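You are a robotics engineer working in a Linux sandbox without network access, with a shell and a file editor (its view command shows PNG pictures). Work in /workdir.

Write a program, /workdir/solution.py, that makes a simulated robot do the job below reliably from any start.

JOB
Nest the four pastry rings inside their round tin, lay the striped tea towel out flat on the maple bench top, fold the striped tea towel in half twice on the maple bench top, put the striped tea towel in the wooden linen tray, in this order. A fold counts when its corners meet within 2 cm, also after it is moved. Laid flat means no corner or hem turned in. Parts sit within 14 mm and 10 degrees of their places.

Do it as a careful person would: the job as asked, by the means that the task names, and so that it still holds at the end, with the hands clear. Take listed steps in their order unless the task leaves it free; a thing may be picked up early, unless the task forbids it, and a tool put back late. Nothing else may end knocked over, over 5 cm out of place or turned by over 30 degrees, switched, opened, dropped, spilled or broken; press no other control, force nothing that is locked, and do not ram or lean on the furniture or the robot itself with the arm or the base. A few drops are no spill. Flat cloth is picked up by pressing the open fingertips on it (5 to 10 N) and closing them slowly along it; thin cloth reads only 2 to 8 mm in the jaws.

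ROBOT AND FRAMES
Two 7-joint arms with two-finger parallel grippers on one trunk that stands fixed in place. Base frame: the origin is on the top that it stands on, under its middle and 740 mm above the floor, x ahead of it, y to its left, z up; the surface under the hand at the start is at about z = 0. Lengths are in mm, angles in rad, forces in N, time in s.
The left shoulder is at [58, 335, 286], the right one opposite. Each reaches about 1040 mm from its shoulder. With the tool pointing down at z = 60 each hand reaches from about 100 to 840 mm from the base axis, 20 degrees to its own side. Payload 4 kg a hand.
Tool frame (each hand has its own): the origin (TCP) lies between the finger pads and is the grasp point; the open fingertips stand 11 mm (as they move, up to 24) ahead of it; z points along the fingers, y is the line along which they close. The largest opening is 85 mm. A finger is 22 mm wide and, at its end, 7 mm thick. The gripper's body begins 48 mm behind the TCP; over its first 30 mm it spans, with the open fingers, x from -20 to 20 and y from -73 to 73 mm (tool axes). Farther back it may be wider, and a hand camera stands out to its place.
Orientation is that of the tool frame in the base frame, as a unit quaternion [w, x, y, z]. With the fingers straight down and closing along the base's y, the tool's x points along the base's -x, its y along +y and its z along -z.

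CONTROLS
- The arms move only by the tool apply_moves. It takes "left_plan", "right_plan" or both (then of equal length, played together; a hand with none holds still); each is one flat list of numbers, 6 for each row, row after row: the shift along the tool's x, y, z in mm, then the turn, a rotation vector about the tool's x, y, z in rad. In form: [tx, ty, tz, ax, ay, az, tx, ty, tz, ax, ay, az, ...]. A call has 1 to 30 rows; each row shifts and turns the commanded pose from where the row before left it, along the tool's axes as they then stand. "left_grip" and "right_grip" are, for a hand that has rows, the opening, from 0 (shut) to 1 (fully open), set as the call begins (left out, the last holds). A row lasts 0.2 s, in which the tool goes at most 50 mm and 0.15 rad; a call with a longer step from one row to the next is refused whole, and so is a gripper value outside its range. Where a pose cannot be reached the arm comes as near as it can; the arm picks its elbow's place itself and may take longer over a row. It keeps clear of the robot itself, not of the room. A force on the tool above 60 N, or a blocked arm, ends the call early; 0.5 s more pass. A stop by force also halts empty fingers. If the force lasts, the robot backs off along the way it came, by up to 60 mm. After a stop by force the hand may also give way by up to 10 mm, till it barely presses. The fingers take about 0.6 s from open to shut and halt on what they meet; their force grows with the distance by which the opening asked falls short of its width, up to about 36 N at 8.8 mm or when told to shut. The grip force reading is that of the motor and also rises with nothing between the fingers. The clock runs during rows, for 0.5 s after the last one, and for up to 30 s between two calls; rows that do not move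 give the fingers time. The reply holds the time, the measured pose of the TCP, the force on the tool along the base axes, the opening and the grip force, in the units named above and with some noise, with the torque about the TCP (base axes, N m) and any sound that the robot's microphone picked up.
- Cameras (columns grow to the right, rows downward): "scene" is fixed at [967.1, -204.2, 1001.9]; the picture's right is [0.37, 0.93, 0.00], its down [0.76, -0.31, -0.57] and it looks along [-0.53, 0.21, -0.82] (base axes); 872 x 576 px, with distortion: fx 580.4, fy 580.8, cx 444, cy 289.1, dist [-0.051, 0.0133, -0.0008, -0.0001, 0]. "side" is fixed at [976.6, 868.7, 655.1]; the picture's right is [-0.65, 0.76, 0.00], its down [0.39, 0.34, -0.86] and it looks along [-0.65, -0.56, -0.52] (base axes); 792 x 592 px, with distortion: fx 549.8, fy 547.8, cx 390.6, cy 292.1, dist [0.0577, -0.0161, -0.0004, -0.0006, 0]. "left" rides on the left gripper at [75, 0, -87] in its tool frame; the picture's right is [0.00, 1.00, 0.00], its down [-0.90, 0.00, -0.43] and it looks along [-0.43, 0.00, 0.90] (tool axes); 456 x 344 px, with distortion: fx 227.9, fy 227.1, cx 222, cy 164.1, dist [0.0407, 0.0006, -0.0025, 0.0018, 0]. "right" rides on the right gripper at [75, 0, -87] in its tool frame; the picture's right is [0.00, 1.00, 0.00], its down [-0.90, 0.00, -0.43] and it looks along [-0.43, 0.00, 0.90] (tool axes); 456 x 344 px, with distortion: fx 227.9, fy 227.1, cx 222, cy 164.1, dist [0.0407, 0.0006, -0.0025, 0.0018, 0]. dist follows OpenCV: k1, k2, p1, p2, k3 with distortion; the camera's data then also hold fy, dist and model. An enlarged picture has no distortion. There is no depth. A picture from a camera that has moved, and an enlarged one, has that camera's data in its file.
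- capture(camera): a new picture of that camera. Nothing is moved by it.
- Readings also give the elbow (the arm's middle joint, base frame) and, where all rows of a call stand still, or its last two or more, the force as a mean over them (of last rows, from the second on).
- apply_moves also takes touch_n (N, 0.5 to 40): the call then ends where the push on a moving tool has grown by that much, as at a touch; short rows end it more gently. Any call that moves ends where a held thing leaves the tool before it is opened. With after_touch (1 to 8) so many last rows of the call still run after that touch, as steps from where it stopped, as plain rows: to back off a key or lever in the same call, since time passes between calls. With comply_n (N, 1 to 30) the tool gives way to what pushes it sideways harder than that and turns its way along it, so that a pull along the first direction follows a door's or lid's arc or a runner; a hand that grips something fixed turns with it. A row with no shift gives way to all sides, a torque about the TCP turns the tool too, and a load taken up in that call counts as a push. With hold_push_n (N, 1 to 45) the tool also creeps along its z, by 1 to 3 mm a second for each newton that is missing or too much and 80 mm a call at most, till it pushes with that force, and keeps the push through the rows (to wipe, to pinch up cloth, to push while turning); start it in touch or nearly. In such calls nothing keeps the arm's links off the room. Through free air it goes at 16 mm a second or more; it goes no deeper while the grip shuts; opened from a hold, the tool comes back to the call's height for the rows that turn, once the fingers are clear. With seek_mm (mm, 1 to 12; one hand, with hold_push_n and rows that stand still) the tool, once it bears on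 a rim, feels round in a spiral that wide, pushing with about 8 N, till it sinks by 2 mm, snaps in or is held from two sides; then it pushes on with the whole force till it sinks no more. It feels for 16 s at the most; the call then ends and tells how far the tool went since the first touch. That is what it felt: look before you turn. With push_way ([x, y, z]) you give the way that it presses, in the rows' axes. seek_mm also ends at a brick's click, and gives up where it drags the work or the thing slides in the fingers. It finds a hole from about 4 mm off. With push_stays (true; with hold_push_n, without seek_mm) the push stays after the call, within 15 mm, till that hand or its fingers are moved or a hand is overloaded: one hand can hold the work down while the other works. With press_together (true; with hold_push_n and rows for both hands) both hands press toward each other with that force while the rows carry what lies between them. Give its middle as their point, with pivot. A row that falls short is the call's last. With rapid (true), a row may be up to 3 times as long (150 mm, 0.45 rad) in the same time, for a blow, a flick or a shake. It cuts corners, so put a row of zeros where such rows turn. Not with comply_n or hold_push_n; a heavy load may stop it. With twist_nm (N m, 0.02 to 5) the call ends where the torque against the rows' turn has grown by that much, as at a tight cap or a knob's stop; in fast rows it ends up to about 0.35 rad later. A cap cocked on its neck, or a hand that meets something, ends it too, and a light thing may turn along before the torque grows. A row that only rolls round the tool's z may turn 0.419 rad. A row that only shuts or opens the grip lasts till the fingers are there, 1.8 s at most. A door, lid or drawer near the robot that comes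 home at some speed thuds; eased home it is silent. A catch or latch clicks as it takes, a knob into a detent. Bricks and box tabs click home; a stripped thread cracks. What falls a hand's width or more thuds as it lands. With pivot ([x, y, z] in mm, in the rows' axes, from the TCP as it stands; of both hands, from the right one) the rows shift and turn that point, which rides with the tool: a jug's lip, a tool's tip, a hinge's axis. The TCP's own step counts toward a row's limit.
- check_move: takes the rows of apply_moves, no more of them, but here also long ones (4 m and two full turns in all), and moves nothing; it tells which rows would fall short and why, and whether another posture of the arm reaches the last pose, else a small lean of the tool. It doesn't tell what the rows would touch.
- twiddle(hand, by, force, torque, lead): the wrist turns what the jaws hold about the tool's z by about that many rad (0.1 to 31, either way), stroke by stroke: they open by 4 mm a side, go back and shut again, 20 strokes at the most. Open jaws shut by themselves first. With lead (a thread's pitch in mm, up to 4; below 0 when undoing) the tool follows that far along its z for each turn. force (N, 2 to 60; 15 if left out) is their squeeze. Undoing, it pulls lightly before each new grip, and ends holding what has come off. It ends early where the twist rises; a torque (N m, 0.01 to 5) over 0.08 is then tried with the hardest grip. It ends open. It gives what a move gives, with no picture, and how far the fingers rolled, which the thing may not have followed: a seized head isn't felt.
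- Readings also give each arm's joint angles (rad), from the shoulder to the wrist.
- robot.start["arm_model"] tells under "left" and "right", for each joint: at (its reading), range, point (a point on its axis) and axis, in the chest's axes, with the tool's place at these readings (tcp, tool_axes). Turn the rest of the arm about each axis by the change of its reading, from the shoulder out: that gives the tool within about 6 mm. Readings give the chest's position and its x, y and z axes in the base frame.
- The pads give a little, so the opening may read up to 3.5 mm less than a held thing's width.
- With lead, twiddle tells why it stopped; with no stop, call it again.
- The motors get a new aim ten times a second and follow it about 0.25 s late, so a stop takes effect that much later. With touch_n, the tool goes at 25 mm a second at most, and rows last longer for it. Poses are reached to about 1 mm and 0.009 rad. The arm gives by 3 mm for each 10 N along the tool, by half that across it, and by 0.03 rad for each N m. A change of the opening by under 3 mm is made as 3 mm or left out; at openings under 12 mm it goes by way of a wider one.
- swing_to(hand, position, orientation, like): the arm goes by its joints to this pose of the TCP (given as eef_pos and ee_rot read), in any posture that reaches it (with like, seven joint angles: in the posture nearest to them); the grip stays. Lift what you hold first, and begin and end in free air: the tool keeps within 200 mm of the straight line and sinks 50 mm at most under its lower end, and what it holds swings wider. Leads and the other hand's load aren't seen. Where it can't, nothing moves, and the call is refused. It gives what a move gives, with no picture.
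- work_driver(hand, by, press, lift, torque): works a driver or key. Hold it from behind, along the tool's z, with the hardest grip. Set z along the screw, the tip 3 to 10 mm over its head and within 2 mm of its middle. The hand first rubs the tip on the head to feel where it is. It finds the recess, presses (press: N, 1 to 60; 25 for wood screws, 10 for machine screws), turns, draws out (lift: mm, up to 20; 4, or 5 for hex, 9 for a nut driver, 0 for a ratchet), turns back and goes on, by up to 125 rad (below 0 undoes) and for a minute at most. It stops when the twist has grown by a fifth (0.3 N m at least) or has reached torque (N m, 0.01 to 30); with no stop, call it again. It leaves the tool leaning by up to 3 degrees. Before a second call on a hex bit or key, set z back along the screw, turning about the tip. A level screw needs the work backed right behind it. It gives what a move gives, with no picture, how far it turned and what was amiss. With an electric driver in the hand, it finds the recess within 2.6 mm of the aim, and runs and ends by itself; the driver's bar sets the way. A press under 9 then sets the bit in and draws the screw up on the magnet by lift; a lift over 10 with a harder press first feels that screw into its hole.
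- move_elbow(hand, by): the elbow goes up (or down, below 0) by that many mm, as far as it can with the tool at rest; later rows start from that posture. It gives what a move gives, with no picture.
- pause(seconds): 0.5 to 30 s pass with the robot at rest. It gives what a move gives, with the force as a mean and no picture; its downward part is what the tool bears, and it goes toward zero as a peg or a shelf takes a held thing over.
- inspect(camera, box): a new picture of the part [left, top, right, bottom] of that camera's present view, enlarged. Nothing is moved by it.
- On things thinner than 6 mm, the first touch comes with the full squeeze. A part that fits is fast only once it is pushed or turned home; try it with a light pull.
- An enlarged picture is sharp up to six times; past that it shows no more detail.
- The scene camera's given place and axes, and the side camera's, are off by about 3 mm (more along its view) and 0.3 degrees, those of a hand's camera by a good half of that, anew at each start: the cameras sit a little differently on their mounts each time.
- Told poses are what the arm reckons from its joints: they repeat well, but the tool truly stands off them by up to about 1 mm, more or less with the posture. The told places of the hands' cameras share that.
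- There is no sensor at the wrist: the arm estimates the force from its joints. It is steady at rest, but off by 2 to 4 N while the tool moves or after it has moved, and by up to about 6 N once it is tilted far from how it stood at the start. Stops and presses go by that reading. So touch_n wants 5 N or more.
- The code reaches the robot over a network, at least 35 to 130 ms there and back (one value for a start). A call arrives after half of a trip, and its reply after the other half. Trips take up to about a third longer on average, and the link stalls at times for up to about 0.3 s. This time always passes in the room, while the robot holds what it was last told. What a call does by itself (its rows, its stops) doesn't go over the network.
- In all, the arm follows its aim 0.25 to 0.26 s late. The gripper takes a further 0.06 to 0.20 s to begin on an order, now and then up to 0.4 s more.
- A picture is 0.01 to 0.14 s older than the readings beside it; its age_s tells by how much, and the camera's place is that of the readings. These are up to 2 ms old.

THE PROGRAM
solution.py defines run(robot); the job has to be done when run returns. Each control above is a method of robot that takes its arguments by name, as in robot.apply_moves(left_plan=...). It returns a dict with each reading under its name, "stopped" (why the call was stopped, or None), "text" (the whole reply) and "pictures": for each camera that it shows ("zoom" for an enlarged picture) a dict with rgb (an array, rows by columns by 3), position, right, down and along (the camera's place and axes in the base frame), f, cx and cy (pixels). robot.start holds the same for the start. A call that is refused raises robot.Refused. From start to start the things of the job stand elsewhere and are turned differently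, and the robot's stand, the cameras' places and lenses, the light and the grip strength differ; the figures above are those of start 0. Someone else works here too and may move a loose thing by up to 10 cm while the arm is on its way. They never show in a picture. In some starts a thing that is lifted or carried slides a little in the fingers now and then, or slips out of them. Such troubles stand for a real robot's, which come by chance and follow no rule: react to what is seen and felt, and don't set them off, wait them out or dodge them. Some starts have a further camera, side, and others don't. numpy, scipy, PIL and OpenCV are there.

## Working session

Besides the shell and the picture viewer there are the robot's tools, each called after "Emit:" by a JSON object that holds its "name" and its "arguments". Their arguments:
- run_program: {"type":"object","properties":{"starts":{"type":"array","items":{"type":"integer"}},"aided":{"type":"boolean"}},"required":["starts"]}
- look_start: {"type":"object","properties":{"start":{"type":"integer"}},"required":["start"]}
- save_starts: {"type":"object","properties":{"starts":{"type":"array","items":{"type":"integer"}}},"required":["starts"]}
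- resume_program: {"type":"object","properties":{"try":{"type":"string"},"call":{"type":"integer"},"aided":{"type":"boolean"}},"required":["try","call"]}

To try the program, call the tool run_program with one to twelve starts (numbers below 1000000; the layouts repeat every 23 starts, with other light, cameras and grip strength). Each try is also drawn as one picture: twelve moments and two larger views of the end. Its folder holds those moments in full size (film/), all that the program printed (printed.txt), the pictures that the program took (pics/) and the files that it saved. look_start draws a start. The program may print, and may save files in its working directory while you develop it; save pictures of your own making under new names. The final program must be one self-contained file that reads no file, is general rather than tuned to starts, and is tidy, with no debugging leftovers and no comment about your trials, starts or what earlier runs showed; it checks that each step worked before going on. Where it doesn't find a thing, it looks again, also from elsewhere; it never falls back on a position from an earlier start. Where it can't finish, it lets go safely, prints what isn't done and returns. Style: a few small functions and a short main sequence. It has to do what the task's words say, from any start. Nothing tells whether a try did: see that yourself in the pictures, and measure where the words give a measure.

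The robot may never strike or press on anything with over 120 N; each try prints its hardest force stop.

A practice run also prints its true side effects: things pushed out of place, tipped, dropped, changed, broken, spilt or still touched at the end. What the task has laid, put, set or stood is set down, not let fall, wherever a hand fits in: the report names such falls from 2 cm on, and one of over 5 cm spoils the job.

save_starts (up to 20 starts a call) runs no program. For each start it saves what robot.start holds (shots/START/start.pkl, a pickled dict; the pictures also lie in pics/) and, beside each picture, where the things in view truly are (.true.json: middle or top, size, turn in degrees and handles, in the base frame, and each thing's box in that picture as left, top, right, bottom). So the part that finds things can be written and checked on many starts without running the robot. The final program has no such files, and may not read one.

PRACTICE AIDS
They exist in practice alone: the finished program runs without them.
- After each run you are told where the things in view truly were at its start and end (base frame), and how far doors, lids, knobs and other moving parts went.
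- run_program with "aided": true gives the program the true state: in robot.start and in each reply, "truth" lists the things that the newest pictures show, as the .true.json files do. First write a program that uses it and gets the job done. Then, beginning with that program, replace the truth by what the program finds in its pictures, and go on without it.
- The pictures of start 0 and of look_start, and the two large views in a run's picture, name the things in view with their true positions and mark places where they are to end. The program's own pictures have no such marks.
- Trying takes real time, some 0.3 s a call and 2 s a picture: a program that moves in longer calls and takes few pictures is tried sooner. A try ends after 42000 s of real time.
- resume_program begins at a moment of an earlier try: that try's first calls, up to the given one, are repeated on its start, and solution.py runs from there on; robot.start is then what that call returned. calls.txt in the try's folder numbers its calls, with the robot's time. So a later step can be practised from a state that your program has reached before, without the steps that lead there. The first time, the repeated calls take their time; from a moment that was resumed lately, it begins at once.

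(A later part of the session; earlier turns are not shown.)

```bash
cd /workdir; ls; ls src dev; wc -l src/*; cat mk.sh
```

```text
__pycache__
dev
mk.sh
pics
runs
shots
solution.py
src
start0
v
dev:
args.py
cam.py
crop.py
cz.py
e1.py
e2.py
e3.py
e4.py
f1.py
f2.py
go.sh
hooks.py
k.py
keys.py
last.sh
lastn.sh
lay.py
lib.py
mock.py
mont.py
off.py
p1.py
p2.py
p3.py
p4.py
p5.py
pc.py
ph.py
q1.py
q2.py
q3.py
q4.py
q5.py
q6.py
r1.py
r2.py
r3.py
r4.py
r5.py
r6.py
r7.py
r8.py
s1.py
s2.py
s3.py
s4.py
s5.py
s6.py
s7.py
s8.py
s9.py
sum.py
sum2.py
sum3.py
sum4.py
sum5.py
sum6.py
sum7.py
sum8.py
sum9.py
t1.py
tm.py
trailpics.py
u1.py
v1.py
w.py
wood.py
wood2.py
x_collect.py
xlib.py

src:
10_head.py
20_vision.py
25_finders.py
27_cloth.py
30_robot.py
40_rings.py
45_tray.py
50_towel.py
80_main.py
90_debug.py
  113 src/10_head.py
  100 src/20_vision.py
  209 src/25_finders.py
   78 src/27_cloth.py
  294 src/30_robot.py
  288 src/40_rings.py
  102 src/45_tray.py
  431 src/50_towel.py
   20 src/80_main.py
   63 src/90_debug.py
 1698 total
#!/bin/bash
cd /workdir; if [ "$1" = final ]; then cat src/[1-8]*.py > solution.py; else cat src/[1-9]*.py "$@" > solution.py; fi; python3 -m py_compile solution.py; date
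```

```bash
cd /workdir; cat src/50_towel.py
```

```text
# ---------------------------------------------------------------- handling cloth

Pinch = namedtuple("Pinch", "opening force thinnest thickest")  # with the openings that tell of a good hold

CORNER_PINCHES = (Pinch(56, 8, 1.75, 7), Pinch(62, 10, 1.4, 7))
SHEET_PINCH, CREASE_PINCH = Pinch(42, 8, 1.4, 7), Pinch(80, 14, 4, 14)
CORNER_INSET = 42


def level_lean(hand, at, yaw):
    """The lean that the arm needs at a place on the bench, taken so that both fingertips stay level."""
    out = at - SHOULDERS[hand][:2]
    share = heading(yaw) @ unit(out)
    return heading(yaw) * least_lean(norm(out), 0) / np.copysign(max(abs(share), 0.5), share)


def press(bot, spots, opening, force):
    """Set the open fingertips on the cloth and press; spots give each hand's place and yaw."""
    bot.follow({hand: [fingertips(hand, at, 80, yaw, opening),
                       fingertips(hand, at, 14, yaw, opening, level_lean(hand, at, yaw))]
                for hand, (at, yaw) in spots.items()}, grips=dict.fromkeys(spots, opening))
    bot.grip(dict.fromkeys(spots, opening), 7, hold_push_n=force)


def work_fingers(bot, stills, first, last, force):
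    """Close or open the fingers slowly along the cloth; each hand's `still` points to a finger that stays put."""
    openings = np.linspace(first, last, 1 + max(5, int(np.ceil(abs(first - last) / 9.5))))
    for before, after in zip(openings, openings[1:]):
        bot.shift({hand: at_height(still, 0) * (before - after) / 2 for hand, still in stills.items()},
                  grips=dict.fromkeys(stills, after), hold_push_n=force)


def pinch(bot, spots, kind, still=(0, 0)):
    """Push up a ridge between the fingers and take it; gives the hands without a good hold."""
    hands = list(spots)
    press(bot, spots, kind.opening, kind.force)
    work_fingers(bot, dict.fromkeys(hands, still), kind.opening, max(kind.thickest, 9), kind.force)
    bot.shift(dict.fromkeys(hands, 5 * UP))
    bot.grip(dict.fromkeys(hands, 0))
    for _ in range(2):
        jammed = [hand for hand in hands if bot.opening(hand) > kind.thickest]
        if jammed:
            bot.grip({hand: bot.opening(hand) + 5 for hand in jammed})
            bot.grip(dict.fromkeys(jammed, 0))
    bot.shift(dict.fromkeys(hands, 20 * UP))
    return [hand for hand in hands if not bot.has_cloth(hand) or bot.opening(hand) < kind.thinnest]


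def pinch_corners(bot, corners, inset=CORNER_INSET):
    """Take corners, each given with its direction into the cloth; the fingers close along that."""
    for deeper, kind in zip((0, 12), CORNER_PINCHES):
        empty = pinch(bot, {hand: (tip + (inset + deeper) * inward, bearing(inward) - SIDE[hand] * np.pi / 2)
                            for hand, (tip, inward) in corners.items()}, kind)
        corners = {hand: corners[hand] for hand in empty}
        if not corners:
            return
    raise Trouble("the fingers did not get hold of a corner of the towel")


def carry(bot, hold, way, step=48, rest=0, lean=None):
    """Move hands as one through places, heights and turns; the hold gives each hand's offset and yaw."""
    bot.follow({hand: [fingertips(hand, at + rotated(offset, turn), z, yaw + turn, 0, lean) for at, z, turn in way]
                for hand, (offset, yaw) in hold.items()}, step, rest=rest)
    if not all(map(bot.has_cloth, hold)):
        raise Trouble("the towel slipped out of the fingers")


def release(bot, hands, opening=40):
    bot.grip(dict.fromkeys(hands, opening))
    bot.shift({hand: -70 * bot.pose(hand).axes[:, 2] for hand in hands}, 25)


def abreast(span, splay=0.0):
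    """The hold of hands side by side, turned so that the cloth leads off forward (splay above 0) or backward."""
    return {hand: (np.array([0, SIDE[hand] * span / 2]), -np.pi + SIDE[hand] * splay) for hand in HANDS}


def spots_of(hold, at, turn=0.0):
    return {hand: (at + rotated(offset, turn), yaw + turn) for hand, (offset, yaw) in hold.items()}


def stretch(bot, at, z, splay, least, most):
    """Draw the hands apart until the cloth between them is taut; gives their span."""
    def span():
        return norm(tips_of(bot.pose("left")) - tips_of(bot.pose("right")))

    carry(bot, abreast(min(span() - 10, least), splay), [(at, z, 0)])
    stopped = bot.shift({hand: [0, SIDE[hand] * (most - span()) / 2, 0] for hand in HANDS}, 3.5, touch_n=6)
    if stopped and "as much as was asked" not in stopped:
        raise Trouble(stopped)
    return span() - 6


def slide_cloth(bot, span, start, goal, widen):
    """Press on cloth with both hands and slide it from one place and turn to another, smoothing it sideways."""
    press(bot, spots_of(abreast(span), *start), 40, 8)
    bot.send(bot.route({hand: [fingertips(hand, at, tips_of(bot.pose(hand), 40)[2], yaw, 40, level_lean(hand, at, yaw))]
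                        for hand, (at, yaw) in spots_of(abreast(span + widen), *goal).items()}, 8), hold_push_n=8)
    bot.shift(dict.fromkeys(HANDS, 8 * UP))
    release(bot, HANDS, 50)


def see_towel(bot, hand, at, distance=480, size=(400, 640), z=2, others=None):
    """The towel from above; the view widens and moves on if it isn't there."""
    others = [other for other in HANDS if other != hand] if others is None else others
    for aside in (0, 150, -150):
        cloth = find_cloth(look_down(bot, hand, np.add(at, (0, aside)), distance, size, others), z)
        if cloth:
            return cloth
        distance, size = 520, (500, 800)
    raise Trouble("the towel is nowhere to be seen")


def set_cloth_down(bot, y):
    """Lower what the hands still hold onto the free stretch of the bench, and let go of it."""
    for _ in range(2):
        tips = {hand: tips_of(bot.pose(hand)) for hand in HANDS if bot.has_cloth(hand)}
        if tips:
            with suppress(Trouble):
                bot.park([hand for hand in HANDS if hand not in tips])
            middle = np.mean(list(tips.values()), 0)
            hold = {hand: (0.95 * (tips[hand] - middle)[:2], lean_and_yaw(hand, bot.pose(hand))[1]) for hand in tips}
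            with suppress(Trouble):
                carry(bot, hold, [(middle[:2], max(middle[2], 240), 0), ((340, y), 240, 0), ((470, y), 25, 0)], 35)
                release(bot, hold)
    for hand in filter(bot.has_cloth, HANDS):
        with suppress(Trouble):
            bot.feel(hand, (25 - tips_of(bot.pose(hand))[2]) * UP, 5)
        release(bot, [hand])
    with suppress(Trouble):
        bot.park(HANDS)


# ---------------------------------------------------------------- spreading the towel

FLAT_X = BENCH_FRONT - 16 - TOWEL_SHORT / 2  # the middle of the flat towel


def trail(bot, holder, y):
    """Let the towel hang from one hand and draw it across the bench; gives its tail, which is always a corner."""
    hold, side = {holder: (np.zeros(2), -np.pi)}, SIDE[holder]
    end = np.array([400, y + 215 * side])
    for lower in (0, 130, 230):
        way = [((x, y + aside * side), z - lower, 0)
               for x, aside, z in ((420, -185, 555), (410, -30, 420), (400, 120, 310), (400, 215, 290))]
        carry(bot, hold, [((430, y + 30 * side), 330, 0), way[0]], rest=3)
        carry(bot, hold, way[1:], rest=1)
        cloth = find_cloth(look_down(bot, OTHER[holder], (410, y - 110 * side), 300, (260, 300)), 2)
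        if cloth and norm(cloth.outline - end).max() > 200:
            tip, inward = cloth_tip(cloth, norm(cloth.outline - end))
            return tip, unit(inward + unit(end - tip))
        bot.park([OTHER[holder]])
    raise Trouble("the towel hangs in a bundle")


def take_diagonal(bot, y):
    """Pass the towel from hand to hand by its tail until the hands hold opposite corners; gives their span."""
    holder = next(filter(bot.has_cloth, HANDS))
    try:
        for _ in range(4):
            if bot.has_cloth(OTHER[holder]):
                release(bot, [OTHER[holder]])
            bot.park([OTHER[holder]])
            pinch_corners(bot, {OTHER[holder]: trail(bot, holder, y)}, CORNER_INSET - 4)
            span = stretch(bot, (360, y - 10), 320, 0, 380, 490)
            if span > 360:
                return span
            holder = OTHER[holder]
        raise Trouble("the towel stays tangled")
    except Trouble:
        set_cloth_down(bot, y)
        raise


def take_long_hem(bot, span, y):
    """Lay the towel down as two flaps behind its diagonal, and move one hand on to the upper flap's corner."""
    hold = abreast(span - 14)
    carry(bot, hold, [((260, y - 10), 315, 0)], rest=4)
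    carry(bot, hold, [((x, y - 10), z, 0) for x, z in ((290, 240), (430, 120), (530, 50))], 35)
    overlap = np.array([450, y - 10])
    flaps = find_cloth(bot.look("scene", at_height(rect_outline(Rect(overlap, 0, (300, 400))), 10)), 10)
    hand = "left" if flaps and np.prod(stripe_direction(flaps, overlap, 55)) < 0 else "right"
    carry(bot, {hand: hold[hand]}, [((530, y - 10 - 20 * SIDE[hand]), 25, 0)])
    release(bot, [hand])
    cloth = see_towel(bot, hand, (370, y - 10 + 60 * SIDE[hand]), 400, (340, 400), others=())
    pinch_corners(bot, {hand: cloth_tip(cloth, cloth.outline @ unit([-1, 0.35 * SIDE[hand]]))})


def lay_inward(bot, y):
    """Draw the towel in over the bench's edge, which smooths its far part, and set the held corners down."""
    hold = abreast(stretch(bot, (420, y), 330, np.pi / 4, 350, 430), np.pi / 4)
    carry(bot, hold, [((620, y), 320, 0)], rest=2)
    carry(bot, hold, [((x, y), z, 0) for x, z in ((610, 180), (450, 60), (315, 40), (325, 9))], 35)
    bot.grip(dict.fromkeys(HANDS, 0), 4, hold_push_n=8)
    work_fingers(bot, {hand: heading(-SIDE[hand] * np.pi / 4) for hand in HANDS}, 4, 62, 8)
    bot.shift(dict.fromkeys(HANDS, 70 * UP))


def corner_of(sheet, k):
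    corner = sheet.corners[k]
    return corner, unit(unit(sheet.hems[k] - corner) + unit(sheet.hems[k - 1] - corner))


def lay_outward(bot, sheet, y):
    """Lift the towel by its far corners and draw it outward until they hang free beyond the bench's edge."""
    pinch_corners(bot, {"left": corner_of(sheet, 0), "right": corner_of(sheet, 3)})
    hold = abreast(stretch(bot, (420, y), 330, -np.pi / 4, 350, 430), -np.pi / 4)
    carry(bot, hold, [((220, y), 335, 0)], rest=3)
    carry(bot, hold, [((x, y), z, 0) for x, z in ((330, 275), (440, 160), (550, 50), (BENCH_FRONT + 25, 8))], 35)
    release(bot, HANDS)


def draw_into_place(bot, sheet, y):
    near, turn = sheet.corners[1:3].mean(0), bearing(sheet.corners[1] - sheet.corners[2]) - np.pi / 2
    slide_cloth(bot, 320, (near + 32 * heading(turn), turn), (np.array([FLAT_X - TOWEL_SHORT / 2 + 32, y]), 0), 8)


def smooth_corner(bot, sheet, k):
    """Stroke a pleat out of a corner by opening the fingers over it."""
    hand, (corner, inward), missing = HANDS[k // 2], corner_of(sheet, k), min(sheet.missing[k], 22)
    press(bot, {hand: (corner + (missing + 33) * inward, easy_yaw(hand, corner, bearing(inward) + np.pi / 2))}, 36, 7)
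    work_fingers(bot, {hand: inward}, 36, 52 + missing, 7)
    bot.shift({hand: 60 * UP})


def lies_open(cloth, sheet):
    """Whether the towel lies as one sheet, with its length across the bench."""
    return (cloth_area(cloth) > 0.58 * TOWEL_LONG * TOWEL_SHORT and side_lengths(sheet)[1::2].min() > 390
            and abs(stripe_direction(cloth, sheet.hems.mean(0), 100)[1]) > 0.9)


def lies_square(sheet, size, slack):
    return sheet.missing.max() < slack and np.abs(side_lengths(sheet) - np.tile(size, 2)).max() < slack + 3


def spread_towel(bot, y):
    """Gives the towel once it lies flat in its place."""
    draws, relays, strokes = 2, 1, 1
    while bot.has_time():
        if any(map(bot.has_cloth, HANDS)):
            take_long_hem(bot, take_diagonal(bot, y), y)
            lay_inward(bot, y)
            draws, relays, strokes = 2, 2, 0
        cloth = see_towel(bot, "left", (FLAT_X, y))
        sheet = fit_sheet(cloth)
        is_open, is_flat = lies_open(cloth, sheet), lies_square(sheet, (TOWEL_SHORT, TOWEL_LONG), 10)
        overhangs = np.any((sheet.corners[[0, 3], 0] > BENCH_FRONT - 3) & (side_lengths(sheet)[::2] < TOWEL_SHORT - 6))
        if is_open and draws and (overhangs or is_flat and norm(sheet.hems.mean(0) - (FLAT_X, y)) > 30):
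            draw_into_place(bot, sheet, y)
            draws -= 1
        elif is_open and is_flat:
            return sheet
        elif is_open and strokes and sheet.missing.max() > 8:
            smooth_corner(bot, sheet, np.argmax(sheet.missing))
            strokes -= 1
        elif is_open and relays and sheet.missing[[0, 3]].max() < 18:
            lay_outward(bot, sheet, y)
            draws, relays, strokes = 2, relays - 1, 1
        else:
            pinch_corners(bot, {"left": free_corner(cloth, y)})
    raise Trouble("the towel would not lie flat")


# ---------------------------------------------------------------- folding the towel

DOUBLED_SIZE, FOLDED_SIZE = (TOWEL_SHORT + 3, TOWEL_LONG / 2), (TOWEL_SHORT / 2 + 2, TOWEL_LONG / 2 + 3)
FIRST_FOLD_BIAS = np.array([[0, -0.6], [0, 0.6]])  # the upper layer tends to come out toward the robot
TENT_HEIGHT, TENT_REACH, TENT_SLOPE = 170, 200, 0.74
RIDGE_DEPTH, RIDGE_MARGIN = 22, 34  # where the right hand takes the ridge: below its top and short of its end
RIDGE_THINNEST = 3.0  # four layers between the fingers read more than this


def hold_along(a, b, insets):
    """The middle between the left hand near a and the right one near b, and their hold on a ridge that joins them."""
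    a, b, yaw = a + insets[0] * unit(b - a), b + insets[1] * unit(a - b), bearing(a - b) - np.pi
    return (a + b) / 2, {"left": ((a - b) / 2, yaw), "right": ((b - a) / 2, yaw)}


def lay_doubled(bot, hold, length, ridge, way, turn, slant=0):
    """Lower cloth that hangs from a ridge, drawing it along until the ridge is at its place, and let go.

    Fingers that slant back along the cloth bend it less, so that its layers end level with each other."""
    start, low = ridge - way * (length + 35), 9 + 18 * slant
    lean = -slant * way if slant else None
    carry(bot, hold, [(start, length + 20, turn)], 35, 4, lean)
    carry(bot, hold, [(start + 10 * way, length, turn), (ridge - 25 * way, max(22, low + 5), turn), (ridge, low, turn)],
          25, 0, lean)
    bot.grip(dict.fromkeys(hold, 24))
    bot.follow({hand: [fingertips(hand, ridge + rotated(offset, turn) + 55 * np.sin(slant) * way, z, yaw + turn, 24, lean)
                       for z, lean in ((low + 55 * np.cos(slant), -0.75 * slant * way if slant else None), (120, None))]
                for hand, (offset, yaw) in hold.items()}, 25)


def fold_across(bot, sheet, y):
    """Lift the towel by the line between its long hems' middles and lay it down doubled."""
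    middle, length = np.array([FLAT_X, y]), TOWEL_LONG / 2
    far, near = sheet.hems[[3, 1]] + FIRST_FOLD_BIAS
    at, hold = hold_along(far, near, (18, 18))
    if pinch(bot, spots_of(hold, at), SHEET_PINCH):
        raise Trouble("the fingers did not get hold of the towel's middle")
    carry(bot, hold, [(at, 0.7 * length, 0)], 30)
    lay_doubled(bot, hold, length, middle + (0, length / 2 - 10), heading(np.pi / 2), -bearing(far - near))
    sheet = fit_sheet(see_towel(bot, "left", middle, 480, (400, 340), 5))
    if not lies_square(sheet, DOUBLED_SIZE, 12):
        raise Trouble("the corners of the first fold do not meet")
    return sheet


def pitch_tent(bot, start, hem):
    """Raise the first crease at a place, so that a ridge runs down to the open hems; gives the left hand's pose."""
    down, yaw = unit(hem - start), bearing(start - hem) - np.pi
    if all(pinch(bot, {"left": (start, yaw)}, kind) for kind in (SHEET_PINCH, CORNER_PINCHES[0])):
        raise Trouble("the fingers did not get hold of the first crease")
    top = hem - TENT_REACH * down
    way = [fingertips("left", at, TENT_HEIGHT * share, yaw, 0, -TENT_SLOPE * share * down)
           for at, share in (((start + top) / 2 - 8 * down, 0.5), (top, 1))]
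    bot.move("left", *way, step=20, rest=1)
    return way[-1]


def find_ridge_end(bot, guess):
    """Where the tent's ridge ends, by two views of the right hand's camera as it comes down toward the guess."""
    down, planes, points = unit(-guess.axes[:2, 0]), [], []
    for back in (160, 50):
        bot.move("right", shifted(guess, 30 * guess.axes[:, 0] - back * guess.axes[:, 2]), grip=56, rest=1)
        end = tips_of(guess)
        picture = bot.look("right", ball(end, 60))
        plan = Plan([picture], end[:2] - 70, end[:2] + 70, end[2], 0.5)
        cloth = plan.points[towel_mask(plan)]
        if not len(cloth):
            raise Trouble("the towel does not hang as a tent")
        ray = unit(at_height(cloth[cloth @ down > (cloth @ down).max() - 2].mean(0), end[2]) - picture["position"])
        planes.append(np.eye(3) - np.outer(ray, ray))
        points.append(planes[-1] @ picture["position"])
    return np.linalg.solve(sum(planes), sum(points))


def take_ridge(bot, top, length):
    """Straddle the ridge near its end with the right hand and shut on all of its layers; gives the hands' span."""
    guess = shifted(top, -length * top.axes[:, 0])
    slope = find_ridge_end(bot, guess) + RIDGE_DEPTH * top.axes[:, 2] - tips_of(top)
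    span, axes = norm(slope) - RIDGE_MARGIN, turn_onto(-top.axes[:, 0], unit(slope)) @ top.axes
    if norm(slope + length * top.axes[:, 0]) > 50:
        raise Trouble("the towel does not hang as a tent")
    for deeper in (0, 7):
        at = tips_of(top) + span * unit(slope) + (deeper - tip_length(0)) * axes[:, 2]
        bot.move("right", Pose(at, axes), step=25, grip=56)
        bot.grip({"right": 0})
        if bot.opening("right") > RIDGE_THINNEST:
            return span
    raise Trouble("the fingers did not get hold of both open hems")


def fold_along(bot, sheet, y):
    """Lift the doubled towel by the line from its crease to its open hems and lay it down doubled again."""
    middle, length, way = np.array([290, y + 10]), TOWEL_SHORT / 2, heading(-0.17)
    crease, hem = sheet.hems[[0, 2]]
    start = crease + 10 * unit(hem - crease)
    span = take_ridge(bot, pitch_tent(bot, start, hem), norm(hem - start))
    at, hold = hold_along(start, hem, (0, norm(hem - start) - span))
    carry(bot, hold, [(at, length + 20, 0)], 20)
    lay_doubled(bot, hold, length, middle + way * (length / 2 - 10), way, bearing(across(way)) - bearing(crease - hem),
                slant=1.05)
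    sheet = fit_sheet(see_towel(bot, "left", middle, 350, (280, 360), 7))
    if not lies_square(sheet, FOLDED_SIZE, 14):
        raise Trouble("the corners of the second fold do not meet")
    return sheet


# ---------------------------------------------------------------- the towel into the tray

FOLDED_HANG = 113  # how far the folded towel hangs from its pushed-up crease


def take_crease(bot, sheet):
    """Push the folded edge up against a finger that rests on the towel, so that no layer slides, and take it."""
    at, hold = hold_along(sheet.corners[0], sheet.corners[3], (26, 26))
    inward = across(unit(sheet.corners[0] - sheet.corners[3]))
    at = at + (CREASE_PINCH.opening / 2 - 8) * inward
    if pinch(bot, spots_of(hold, at), CREASE_PINCH, inward):
        raise Trouble("the fingers did not get hold of the folded towel")
    return at + (CREASE_PINCH.opening - CREASE_PINCH.thickest) / 2 * inward, hold, inward


def move_folded(bot, sheet, tray):
    """Carry the towel in over the tray's left wall, which sweeps its hems back so that none is turned in."""
    at, hold, inward = take_crease(bot, sheet)
    way = -rect_axes(tray)[1]
    turn, rim = bearing(way) - bearing(-inward), tray.at - way * (TRAY_SIZE[1] - TRAY_WALL) / 2
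    over, start = at + 0.7 * FOLDED_HANG * inward, rim - 55 * way
    carry(bot, hold, [(at + 0.45 * FOLDED_HANG * inward, 0.6 * FOLDED_HANG, 0)]
          + [(over + (start - over) * t, FOLDED_HANG + 25, turn * t) for t in np.linspace(0, 1, 5)], 30, 2)
    carry(bot, hold, [(rim + ahead * way, z, turn) for ahead, z in ((-40, 125), (10, 120), (35, 92), (75, 50), (120, 26))]
          + [(tray.at + (FOLDED_HANG - 12 - TOWEL_SHORT / 4) * way, TRAY_FLOOR + 9, turn)], 20)
    release(bot, hold, 24)


def lay_in_tray(bot, sheet, tray):
    move_folded(bot, sheet, tray)
    for _ in range(4):
        bot.park(["left"])
        tray = measure_tray(bot)
        sheet = fit_sheet(see_towel(bot, "right", tray.at, 400, (340, 340), TRAY_FLOOR + 7))
        middle, turn = sheet.hems.mean(0), bearing(sheet.hems[3] - sheet.hems[1]) - np.pi / 2
        direction = tray.angle - np.pi / 2
        if not lies_square(sheet, FOLDED_SIZE[::-1], 30):
            pinch(bot, {"right": (middle, turn - np.pi / 2)}, SHEET_PINCH)
            raise Trouble("the towel did not stay folded in the tray")
        if norm(middle - tray.at) < 8 and abs(turn - direction) < 0.09:
            return
        lead = np.copysign(35, (tray.at - middle) @ heading(direction))
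        slide_cloth(bot, 156, (middle + lead * heading(turn), turn), (tray.at + lead * heading(direction), direction), 0)
    raise Trouble("the towel would not lie in the middle of the tray")


def put_towel_away(bot, bench):
    for tries_left in reversed(range(12)):
        try:
            if not bench.has_room:
                set_cloth_down(bot, bench.folding_y)
                bench.make_room()
            sheet = spread_towel(bot, bench.middle)
            sheet = fold_across(bot, sheet, bench.folding_y)
            sheet = fold_along(bot, sheet, bench.folding_y)
            return lay_in_tray(bot, sheet, bench.bring_tray())
        except Trouble as trouble:
            if not (tries_left and bot.has_time()):
                set_cloth_down(bot, bench.folding_y)
                raise
            print("Beginning again with the towel:", trouble)
```

```bash
cd /workdir; cat src/10_head.py src/27_cloth.py src/30_robot.py src/80_main.py
```

```text
"""Nest four pastry rings in their tin, then spread a tea towel, fold it twice and lay it in the tray.

Lengths are in mm and angles in rad, in the robot's base frame.
"""
from collections import namedtuple
from contextlib import suppress
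from itertools import product, repeat, takewhile

import cv2
import numpy as np
from scipy import ndimage
from scipy.optimize import least_squares, minimize
from scipy.spatial.transform import Rotation

RINGS = {"red": 30, "yellow": 40, "green": 50, "blue": 60}  # diameters, in the order of nesting
RING_HEIGHT = 28
RIM_INSET = 1.6  # from a ring's outside to the middle of its fluted edge
TIN_DIAMETER, TIN_HEIGHT, TIN_FLOOR = 72, 14, 2.5
BOARD_SIZE, BOARD_HEIGHT = (270, 190), 10
TRAY_SIZE, TRAY_HEIGHT, TRAY_FLOOR = (320, 260), 30, 6
TOWEL_LONG, TOWEL_SHORT = 470, 330
BENCH_FRONT = 577
HANDS = ("left", "right")
UP = np.array([0.0, 0.0, 1.0])

Pose = namedtuple("Pose", "at axes")
Round = namedtuple("Round", "at axis")  # a ring's middle, or the middle of the tin's rim
Rect = namedtuple("Rect", "at angle size")  # size[0] lies along the angle


class Trouble(Exception):
    """A step did not go as it should."""


# ---------------------------------------------------------------- geometry

def norm(v):
    return np.linalg.norm(v, axis=-1)


def unit(v):
    return np.asarray(v, float) / max(norm(v), 1e-9)


def heading(angle):
    return np.array([np.cos(angle), np.sin(angle)])


def bearing(v):
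    return np.arctan2(v[1], v[0])


def across(v):
    return np.array([-v[1], v[0]])


def rotated(v, angle):
    return np.cos(angle) * np.asarray(v) + np.sin(angle) * across(v)


def at_height(xy, z):
    xy = np.asarray(xy, float)[..., :2]
    return np.concatenate([xy, np.full(xy.shape[:-1] + (1,), float(z))], -1)


def turned(vector):
    return Rotation.from_rotvec(vector).as_matrix()


def turn_onto(a, b):
    """The smallest rotation that takes direction a to direction b."""
    normal = np.cross(a, b)
    return turned(unit(normal) * np.arctan2(norm(normal), a @ b))


def tilt(axis):
    return np.arccos(min(abs(axis[2]), 1.0))


def downward(yaw=0.0, pitch=0.0):
    """Tool axes with the fingers down; at yaw 0 they close along y, with the camera toward the robot."""
    return turned(UP * yaw) @ np.diag([-1.0, 1.0, -1.0]) @ turned([0, pitch, 0])


def circle(centre, axis, radius, count=60):
    angles = np.arange(count) * 2 * np.pi / count
    return centre + radius * at_height(heading(angles).T, 0) @ turn_onto(UP, axis).T


def ball(centre, radius):
    return np.concatenate([circle(centre, axis, radius, 16) for axis in np.eye(3)])


def rect_axes(rect):
    return np.array([heading(rect.angle), across(heading(rect.angle))])


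def rect_corners(rect):
    signs = np.array([[1, 1], [-1, 1], [-1, -1], [1, -1]])
    return rect.at + (signs * rect.size / 2) @ rect_axes(rect)


def rect_outline(rect, count=30):
    corners = rect_corners(rect)
    return np.linspace(corners, np.roll(corners, -1, 0), count, endpoint=False).reshape(-1, 2)


def outside_by(rect, points):
    """How far points lie outside a rectangle; below 0 inside it."""
    beyond = np.abs((np.asarray(points)[..., :2] - rect.at) @ rect_axes(rect).T) - np.array(rect.size) / 2
    return norm(np.maximum(beyond, 0)) + np.minimum(beyond.max(-1), 0)




Cloth = namedtuple("Cloth", "plan mask outline")
Sheet = namedtuple("Sheet", "corners hems missing")  # from the far left corner and the left hem on, anticlockwise


def find_cloth(picture, z):
    plan = Plan([picture], (110, -620), (BENCH_FRONT, 560), z, 1.5)
    mask = towel_mask(plan)
    if mask.sum() * plan.step ** 2 < 4000:
        return None
    contour = max(cv2.findContours(mask.astype(np.uint8), cv2.RETR_EXTERNAL, cv2.CHAIN_APPROX_NONE)[0], key=len)[:, 0]
    return Cloth(plan, mask, plan.points[contour[:, 1], contour[:, 0]])


def cloth_area(cloth):
    return cloth.mask.sum() * cloth.plan.step ** 2


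def cloth_near(cloth, at, radius):
    points = cloth.plan.points[cloth.mask]
    return points[norm(points - at) < radius]


def cloth_tip(cloth, score):
    """The outline's point with the highest score, and the direction from it into the cloth."""
    tip = cloth.outline[np.argmax(score)]
    return tip, unit(cloth_near(cloth, tip, 60).mean(0) - tip)


def free_corner(cloth, y):
    """The point of a heap, in easy reach of the left hand, that sticks out farthest and is most like a square corner."""
    filled = cv2.filter2D(cloth.mask.astype(np.float32), -1, disc(30 / cloth.plan.step).astype(np.float32))
    share = cloth.plan.read(filled, cloth.outline) / disc(30 / cloth.plan.step).sum()
    awkward = (np.abs(norm(cloth.outline - SHOULDERS["left"][:2]) - 480) > 240) | (cloth.outline[:, 0] > BENCH_FRONT - 4)
    awkward |= np.abs(cloth.outline[:, 1] - y) > TOWEL_LONG / 2 + 40
    out = norm(cloth.outline - cloth.plan.points[cloth.mask].mean(0))
    return cloth_tip(cloth, out - 300 * np.abs(share - 0.25) - 200 * awkward)


def hem_line(outline, a, b, first, last):
    """A point on, and the direction of, the outline along the given stretch of the way from a to b."""
    along, aside = ((outline - a) @ np.array([unit(b - a), across(unit(b - a))]).T).T
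    points = outline[(along > first) & (along < last) & (np.abs(aside) < 50)]
    if len(points) < 8:
        return a, unit(b - a)
    line = cv2.fitLine(points.astype(np.float32), cv2.DIST_L1, 0, 0.01, 0.01).ravel().astype(float)
    return line[2:], line[:2]


def crossing(one, other):
    return one[0] + one[1] * ((other[0] - one[0]) @ across(other[1])) / (one[1] @ across(other[1]) + 1e-9)


def fit_sheet(cloth):
    """Cloth as a four-sided sheet: where its hems would meet, their middles, and how much of each corner is missing."""
    outline = cloth.outline
    angle = (np.radians(cv2.minAreaRect(outline.astype(np.float32))[2]) + np.pi / 4) % (np.pi / 2) - np.pi / 4
    corners = [outline[np.argmax(outline @ heading(angle + np.pi / 4 + k * np.pi / 2))] for k in range(4)]
    for _ in range(2):
        corners = [crossing(*(hem_line(outline, a, b, 25, 0.45 * norm(b - a)) for b in (corners[k - 1], corners[k - 3])))
                   for k, a in enumerate(corners)]
    hems = [crossing(hem_line(outline, a, b, 0.35 * norm(b - a), 0.65 * norm(b - a)), ((a + b) / 2, across(unit(b - a))))
            for a, b in zip(corners, corners[1:] + corners)]
    return Sheet(np.array(corners), np.array(hems), np.array([norm(outline - corner).min() for corner in corners]))


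def side_lengths(sheet):
    return norm(sheet.corners - sheet.hems) + norm(np.roll(sheet.corners, -1, 0) - sheet.hems)


def stripe_direction(cloth, at, radius):
    """The way the stripes run around a place."""
    blue = cv2.GaussianBlur(cloth.plan.masks["blue"].astype(np.float32), (0, 0), 2)
    slopes = np.stack(np.gradient(blue), -1)[norm(cloth.plan.points - at) < radius]
    return np.linalg.eigh(slopes.T @ slopes)[1][:, 0]


# ---------------------------------------------------------------- the robot

SHOULDERS = {"left": np.array([60.0, 330.0, 286.0]), "right": np.array([60.0, -330.0, 286.0])}
CAMERA_IN_TOOL = np.array([75.0, 0.0, -87.0])
SIDE = {"left": 1, "right": -1}
OTHER = {"left": "right", "right": "left"}
PARKED = {"left": np.array([300.0, 640.0, 330.0]), "right": np.array([400.0, -440.0, 330.0])}
MAX_OPENING = 85
TRAVEL_HEIGHT = 120
PATIENCE = 1800  # seconds after which a step that went wrong is not begun again


def tip_length(opening):
    """How far the fingertips stand ahead of the TCP."""
    return np.sqrt(57 ** 2 - (opening / 2 - 5.5) ** 2) - 32.7


def hand_boxes(opening):
    """The hand as boxes in the tool frame, each with its low and high corner: four of the fingers, body, camera."""
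    tip, gap = tip_length(opening), opening / 2
    finger = [([-11, gap, tip - 20], [11, gap + 9, tip]), ([-19, 0.6 * gap, -50], [19, gap + 31, tip - 27])]
    mirrored = [([a[0], -b[1], a[2]], [b[0], -a[1], b[2]]) for a, b in finger]
    return np.array(finger + mirrored + [([-38, -45, -220], [38, 45, -65]), (CAMERA_IN_TOOL - 20, CAMERA_IN_TOOL + 20)])


def clearance(pose, opening, obstacles):
    """The least distance from the hand at this pose to any of these points."""
    local = ((obstacles - pose.at) @ pose.axes)[:, None]
    low, high = hand_boxes(opening).transpose(1, 0, 2)
    beyond = np.maximum(low - local, local - high)
    return (norm(np.maximum(beyond, 0)) + np.minimum(beyond.max(-1), 0)).min(initial=1e3)


def easy_yaw(hand, at, yaw=None, period=np.pi):
    """The yaw in the middle of the wrist's range at a place, or the equivalent of a yaw that is nearest to it."""
    middle = bearing(at[:2] - SHOULDERS[hand][:2]) - np.pi
    return middle if yaw is None else middle + (yaw - middle + period / 2) % period - period / 2


def leaning(lean, yaw):
    """Tool axes at a yaw, leant over by a level rotation vector."""
    return turned(lean) @ downward(yaw)


def least_lean(radius, z):
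    """How far the fingers should point away from the shoulder here, so that the elbow stays ahead of it if it can."""
    upper, fore, hand = 421, 314, 336
    costs = {}
    for lean in np.arange(-40, 60) / 50:
        wrist = np.array([radius - hand * np.sin(lean), z + hand * np.cos(lean) - SHOULDERS["left"][2]])
        span = norm(wrist)
        if 262 < span < 712:
            upper_rise = bearing(wrist) + np.arccos((span ** 2 + upper ** 2 - fore ** 2) / (2 * span * upper))
            fore_rise = bearing(wrist) - np.arccos((span ** 2 + fore ** 2 - upper ** 2) / (2 * span * fore))
            if fore_rise + np.pi / 2 - lean < 1.98:
                costs[lean] = abs(lean) + 5 * max(upper_rise - 1.48, 0)
    if not costs:
        raise Trouble("a place is out of reach")
    return min(costs, key=costs.get)


def fingertips(hand, at, z, yaw, opening=0, lean=None):
    """The pose that has the fingertips at this place; with no lean given, as upright as the arm allows."""
    out = np.asarray(at, float)[:2] - SHOULDERS[hand][:2]
    middle = easy_yaw(hand, np.asarray(at, float))
    yaw = middle + np.clip((yaw - middle + np.pi) % (2 * np.pi) - np.pi, -2.9, 2.9)
    lean = least_lean(norm(out), z) * unit(out) if lean is None else lean
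    axes = leaning(-at_height(across(lean), 0), yaw)
    return Pose(at_height(at, z) - tip_length(opening) * axes[:, 2], axes)


def parked(hand):
    return Pose(PARKED[hand], downward(easy_yaw(hand, PARKED[hand])))


def tips_of(pose, opening=0):
    return pose.at + tip_length(opening) * pose.axes[:, 2]


def lean_and_yaw(hand, pose):
    lean = turn_onto(-UP, pose.axes[:, 2])
    yaw = bearing(-(lean.T @ pose.axes)[:, 0])
    return Rotation.from_matrix(lean).as_rotvec(), easy_yaw(hand, pose.at, yaw, 2 * np.pi)


def between(hand, a, b, count):
    """Poses along the straight way from a to b, with the wrist turning the way that its range allows."""
    (lean_a, yaw_a), (lean_b, yaw_b) = lean_and_yaw(hand, a), lean_and_yaw(hand, b)
    return [Pose(a.at + (b.at - a.at) * t, leaning(lean_a + (lean_b - lean_a) * t, yaw_a + (yaw_b - yaw_a) * t))
            for t in np.arange(1, count + 1) / count]


def row_count(hand, a, b, step):
    (lean_a, yaw_a), (lean_b, yaw_b) = lean_and_yaw(hand, a), lean_and_yaw(hand, b)
    turn = norm(lean_b - lean_a) + abs(yaw_b - yaw_a)
    return int(np.ceil(max(norm(b.at - a.at) / step, turn / 0.145, 1e-3)))


def hands_apart(a, b):
    """The least distance between the two hands' axes, from the grippers' bodies up to the wrists."""
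    one, other = (pose.at - np.linspace(50, 312, 10)[:, None] * pose.axes[:, 2] for pose in (a, b))
    return norm(one[:, None] - other).min()


def as_rows(poses):
    return [float(value) for a, b in zip(poses, poses[1:])
            for value in (*a.axes.T @ (b.at - a.at), *Rotation.from_matrix(a.axes.T @ b.axes).as_rotvec())]


def shifted(pose, shift):
    return Pose(pose.at + shift, pose.axes)


def view_pose(target, distance, yaw):
    """The upright hand pose whose camera has the target in the middle of the view that the fingers leave free."""
    axes = downward(yaw)
    return Pose(target - axes @ (distance * unit([-0.19, 0, 1]) + CAMERA_IN_TOOL), axes)


def mount_error(picture, pose):
    """How far a hand camera sits from its told place, in the tool frame, by where it sees the open fingers' edges."""
    field = edge_distance(morph(tints(picture["rgb"], picture["wood"])[0] < -0.85, cv2.MORPH_OPEN, 2))
    edges = np.concatenate([np.linspace([7.5, 42.6, 11], [-4.5, 42.6, 11], 8),
                            np.linspace([-10.5, 42.6, 5], [-10.5, 42.6, -13], 8)])
    edges, error = np.concatenate([edges, edges * [1, -1, 1]]), np.zeros(3)
    for softness in (7, 1):
        fit = least_squares(lambda e: sample(field, project(picture, pose.at + (edges - e) @ pose.axes.T), 30),
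                            error, loss="cauchy", f_scale=softness)
        error = fit.x
    return error if np.mean(np.abs(fit.fun) < 1.5) > 0.8 else np.zeros(3)


class Bot:
    """The robot's controls in terms of poses in the base frame."""

    def __init__(self, robot):
        self.robot, self.readings, self.wood, self.mounts, self.asked = robot, robot.start, {}, {}, {}

    def pose(self, hand):
        w, x, y, z = self.readings[hand + "_ee_rot"]
        return Pose(np.array(self.readings[hand + "_eef_pos"], float), Rotation.from_quat([x, y, z, w]).as_matrix())

    def opening(self, hand):
        return self.readings[hand + "_grip_width"]

    def has_time(self):
        return self.readings["t"] < PATIENCE

    def holds(self, hand):
        return self.readings[hand + "_grasp_force"] > 5 and self.opening(hand) > 0.8

    def has_cloth(self, hand):
        return self.asked.get(hand) == 0 and 0.8 < self.opening(hand) < 20

    def send(self, paths, grips=None, **options):
        """Play lists of poses, one row from each to the next; gives the reason if that was stopped."""
        self.asked.update(grips or {})
        options.update({hand + "_grip": min(opening / MAX_OPENING, 1.0) for hand, opening in (grips or {}).items()})
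        for first in range(0, len(next(iter(paths.values()))) - 1, 30):
            plans = {hand + "_plan": as_rows(path[first:first + 31]) for hand, path in paths.items()}
            try:
                self.readings = self.robot.apply_moves(**plans, **options)
            except self.robot.Refused as refusal:
                raise Trouble(f"a move was refused: {refusal}") from refusal
            if self.readings["stopped"]:
                return self.readings["stopped"]
        return None

    def route(self, ways, step, rest=0):
        """Rows through lists of waypoints, which the hands pass at the same moments."""
        paths = {hand: [self.pose(hand)] for hand in ways}
        for goals in zip(*ways.values()):
            count = max(row_count(hand, paths[hand][-1], goal, step) for hand, goal in zip(ways, goals))
            for hand, goal in zip(ways, goals):
                paths[hand] += between(hand, paths[hand][-1], goal, count)
        return {hand: path + path[-1:] * rest for hand, path in paths.items()}

    def follow(self, ways, step=48, grips=None, rest=0):
        paths = self.route(ways, step, rest)
        gaps = [hands_apart(*poses) for poses in zip(*(paths.get(hand, repeat(self.pose(hand))) for hand in HANDS))]
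        if min(gaps) < min(125, gaps[0] - 5):
            raise Trouble("the hands would come too near each other")
        stopped = self.send(paths, grips)
        if stopped:
            raise Trouble(stopped)
        for hand, way in ways.items():
            if norm(self.pose(hand).at - way[-1].at) > 15:
                raise Trouble(f"the {hand} hand did not get to its goal")

    def move(self, hand, *way, step=48, grip=None, rest=0):
        self.follow({hand: way}, step, None if grip is None else {hand: grip}, rest)

    def feel(self, hand, shift, step):
        """Move slowly until the tool meets something; tells whether it did."""
        stopped = self.shift({hand: shift}, step, touch_n=6)
        if stopped and "as much as was asked" not in stopped:
            raise Trouble(stopped)
        return bool(stopped)

    def grip(self, grips, rows=1, **options):
        self.send({hand: [self.pose(hand)] * (rows + 1) for hand in grips}, grips, **options)

    def shift(self, shifts, step=48, **options):
        return self.send(self.route({hand: [shifted(self.pose(hand), shift)] for hand, shift in shifts.items()}, step),
                         **options)

    def rise(self, hands, z):
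        low = [hand for hand in hands if self.pose(hand).at[2] < z]
        if low:
            self.follow({hand: [Pose(at_height(self.pose(hand).at, z), self.pose(hand).axes)] for hand in low})

    def park(self, hands):
        """Raise the hands and take them to their own sides, out of the fixed camera's view of the work."""
        if hands:
            self.rise(hands, TRAVEL_HEIGHT)
            self.unwind(hands)
            self.follow({hand: [parked(hand)] for hand in hands}, grips=dict.fromkeys(hands, MAX_OPENING))

    def unwind(self, hands):
        """Swing arms whose upper joints have wound round against each other back into their usual posture."""
        for hand in hands:
            if abs(self.readings[hand + "_joint angles"][2]) > 1.3:
                self.rise([hand], 250)
                at, axes = parked(hand)
                x, y, z, w = Rotation.from_matrix(axes).as_quat().tolist()
                usual = [-SIDE[hand] * float(bearing(at - SHOULDERS[hand])), 0.2, 0, 1.5, 0, 1.4, 0]
                with suppress(self.robot.Refused):
                    self.readings = self.robot.swing_to(hand=hand, position=at.tolist(), orientation=[w, x, y, z],
                                                        like=usual)

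    def calibrate(self):
        """Have each hand's camera look at its own fingertips against the bare back of the bench."""
        places = {"left": np.array([280.0, 330.0, 220.0]), "right": np.array([240.0, -140.0, 200.0])}
        self.follow({hand: [Pose(at, downward(-np.pi))] for hand, at in places.items()},
                    grips={hand: MAX_OPENING for hand in HANDS}, rest=2)
        for hand in HANDS:
            pose = self.pose(hand)
            tips = pose.at + np.array(list(product((-25, 25), (-55, 55), [11]))) @ pose.axes.T
            self.mounts[hand] = mount_error(self.look(hand, tips), pose)
        self.park(HANDS)

    def look(self, camera, around=None):
        """A picture, enlarged to what holds these points, with the wood's colour and where no robot is in the way."""
        if around is None or camera not in self.wood:
            picture = self.annotate(self.robot.capture(camera=camera)["pictures"][camera], camera)
            if around is None:
                return picture
        pixels = project(self.camera_now(camera), around)
        size = self.robot.start["pictures"][camera]["rgb"].shape[1::-1]
        low, high = np.clip(pixels.min(0), 0, np.subtract(size, 30)), np.clip(pixels.max(0), 30, size)
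        box = [int(v) for v in (*low, *np.maximum(high, low + 30))]
        return self.annotate(self.robot.inspect(camera=camera, box=box)["pictures"]["zoom"], camera)

    def camera_now(self, camera):
        picture = dict(self.robot.start["pictures"][camera])
        if camera in HANDS:
            then, now = Bot(self.robot).pose(camera), self.pose(camera)
            turn = now.axes @ then.axes.T
            picture.update({axis: turn @ picture[axis] for axis in ("right", "down", "along")},
                           position=now.at + turn @ (picture["position"] - then.at))
        return picture

    def annotate(self, picture, camera):
        if camera in self.mounts:
            picture = dict(picture, position=picture["position"] + self.pose(camera).axes @ self.mounts[camera])
        picture = dict(picture, clear=(~self.own_body(picture, camera)).astype(np.float32))
        if camera not in self.wood:
            pixels = project(picture, np.array(list(product(range(120, 560, 6), range(-120, 400, 6), [0]))))
            columns, rows = pixels[sample(picture["clear"], pixels) > 0.99].astype(int).T
            rgb = picture["rgb"][rows, columns].astype(np.float32)
            warmth = rgb[:, 0] / (rgb[:, 2] + 1)
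            self.wood[camera] = np.median(rgb[warmth > 0.85 * np.percentile(warmth, 70)], 0)
        return dict(picture, wood=self.wood[camera])

    def own_body(self, picture, camera):
        """The pixels that the robot's hands and arms cover."""
        parts = []
        for hand in HANDS:
            pose, shoulder = self.pose(hand), SHOULDERS[hand]
            boxes = hand_boxes(self.opening(hand)) + np.array([[-1.5], [1.5]])
            parts += [pose.at + np.array(list(product(*box.T))) @ pose.axes.T
                      for box in (boxes[:4] if hand == camera else boxes)]
            joints = [at_height(shoulder, 0), shoulder, np.array(self.readings[hand + "_elbow"], float),
                      pose.at - 310 * pose.axes[:, 2], pose.at - 190 * pose.axes[:, 2]]
            for a, b in list(zip(joints, joints[1:]))[:1 if hand == camera else None]:
                parts.append(np.concatenate([circle(end, unit(b - a), 58, 12) for end in np.linspace(a, b, 8)]))
        parts.append(np.concatenate([circle(z * UP, UP, 60, 12) for z in (0, 120)]))
        covered = np.zeros(picture["rgb"].shape[:2], bool)
        for points in parts:
            ahead = (points - picture["position"]) @ picture["along"] > 0.55 * norm(points - picture["position"])
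            covered |= hull_mask(covered.shape, project(picture, points[ahead]))
        return covered


# ---------------------------------------------------------------- the job

def attempt(steps):
    """Take named steps in order; at the first that fails, print it and those after it as not done."""
    for number, step in enumerate(steps.values()):
        try:
            step()
        except Trouble as trouble:
            print(f"Not done, because {trouble}:", "; ".join(list(steps)[number:]))
            return


def run(robot):
    bot = Bot(robot)
    bench = Bench(bot)
    attempt({"get ready": bot.calibrate,
             "nest the rings in their tin": lambda: nest_rings(bot),
             "lay the towel flat, fold it twice and put it in the tray": lambda: put_towel_away(bot, bench)})
    attempt({"slide the tray back to its place": bench.restore})
    attempt({"take the hands clear": lambda: bot.park(HANDS)})
```

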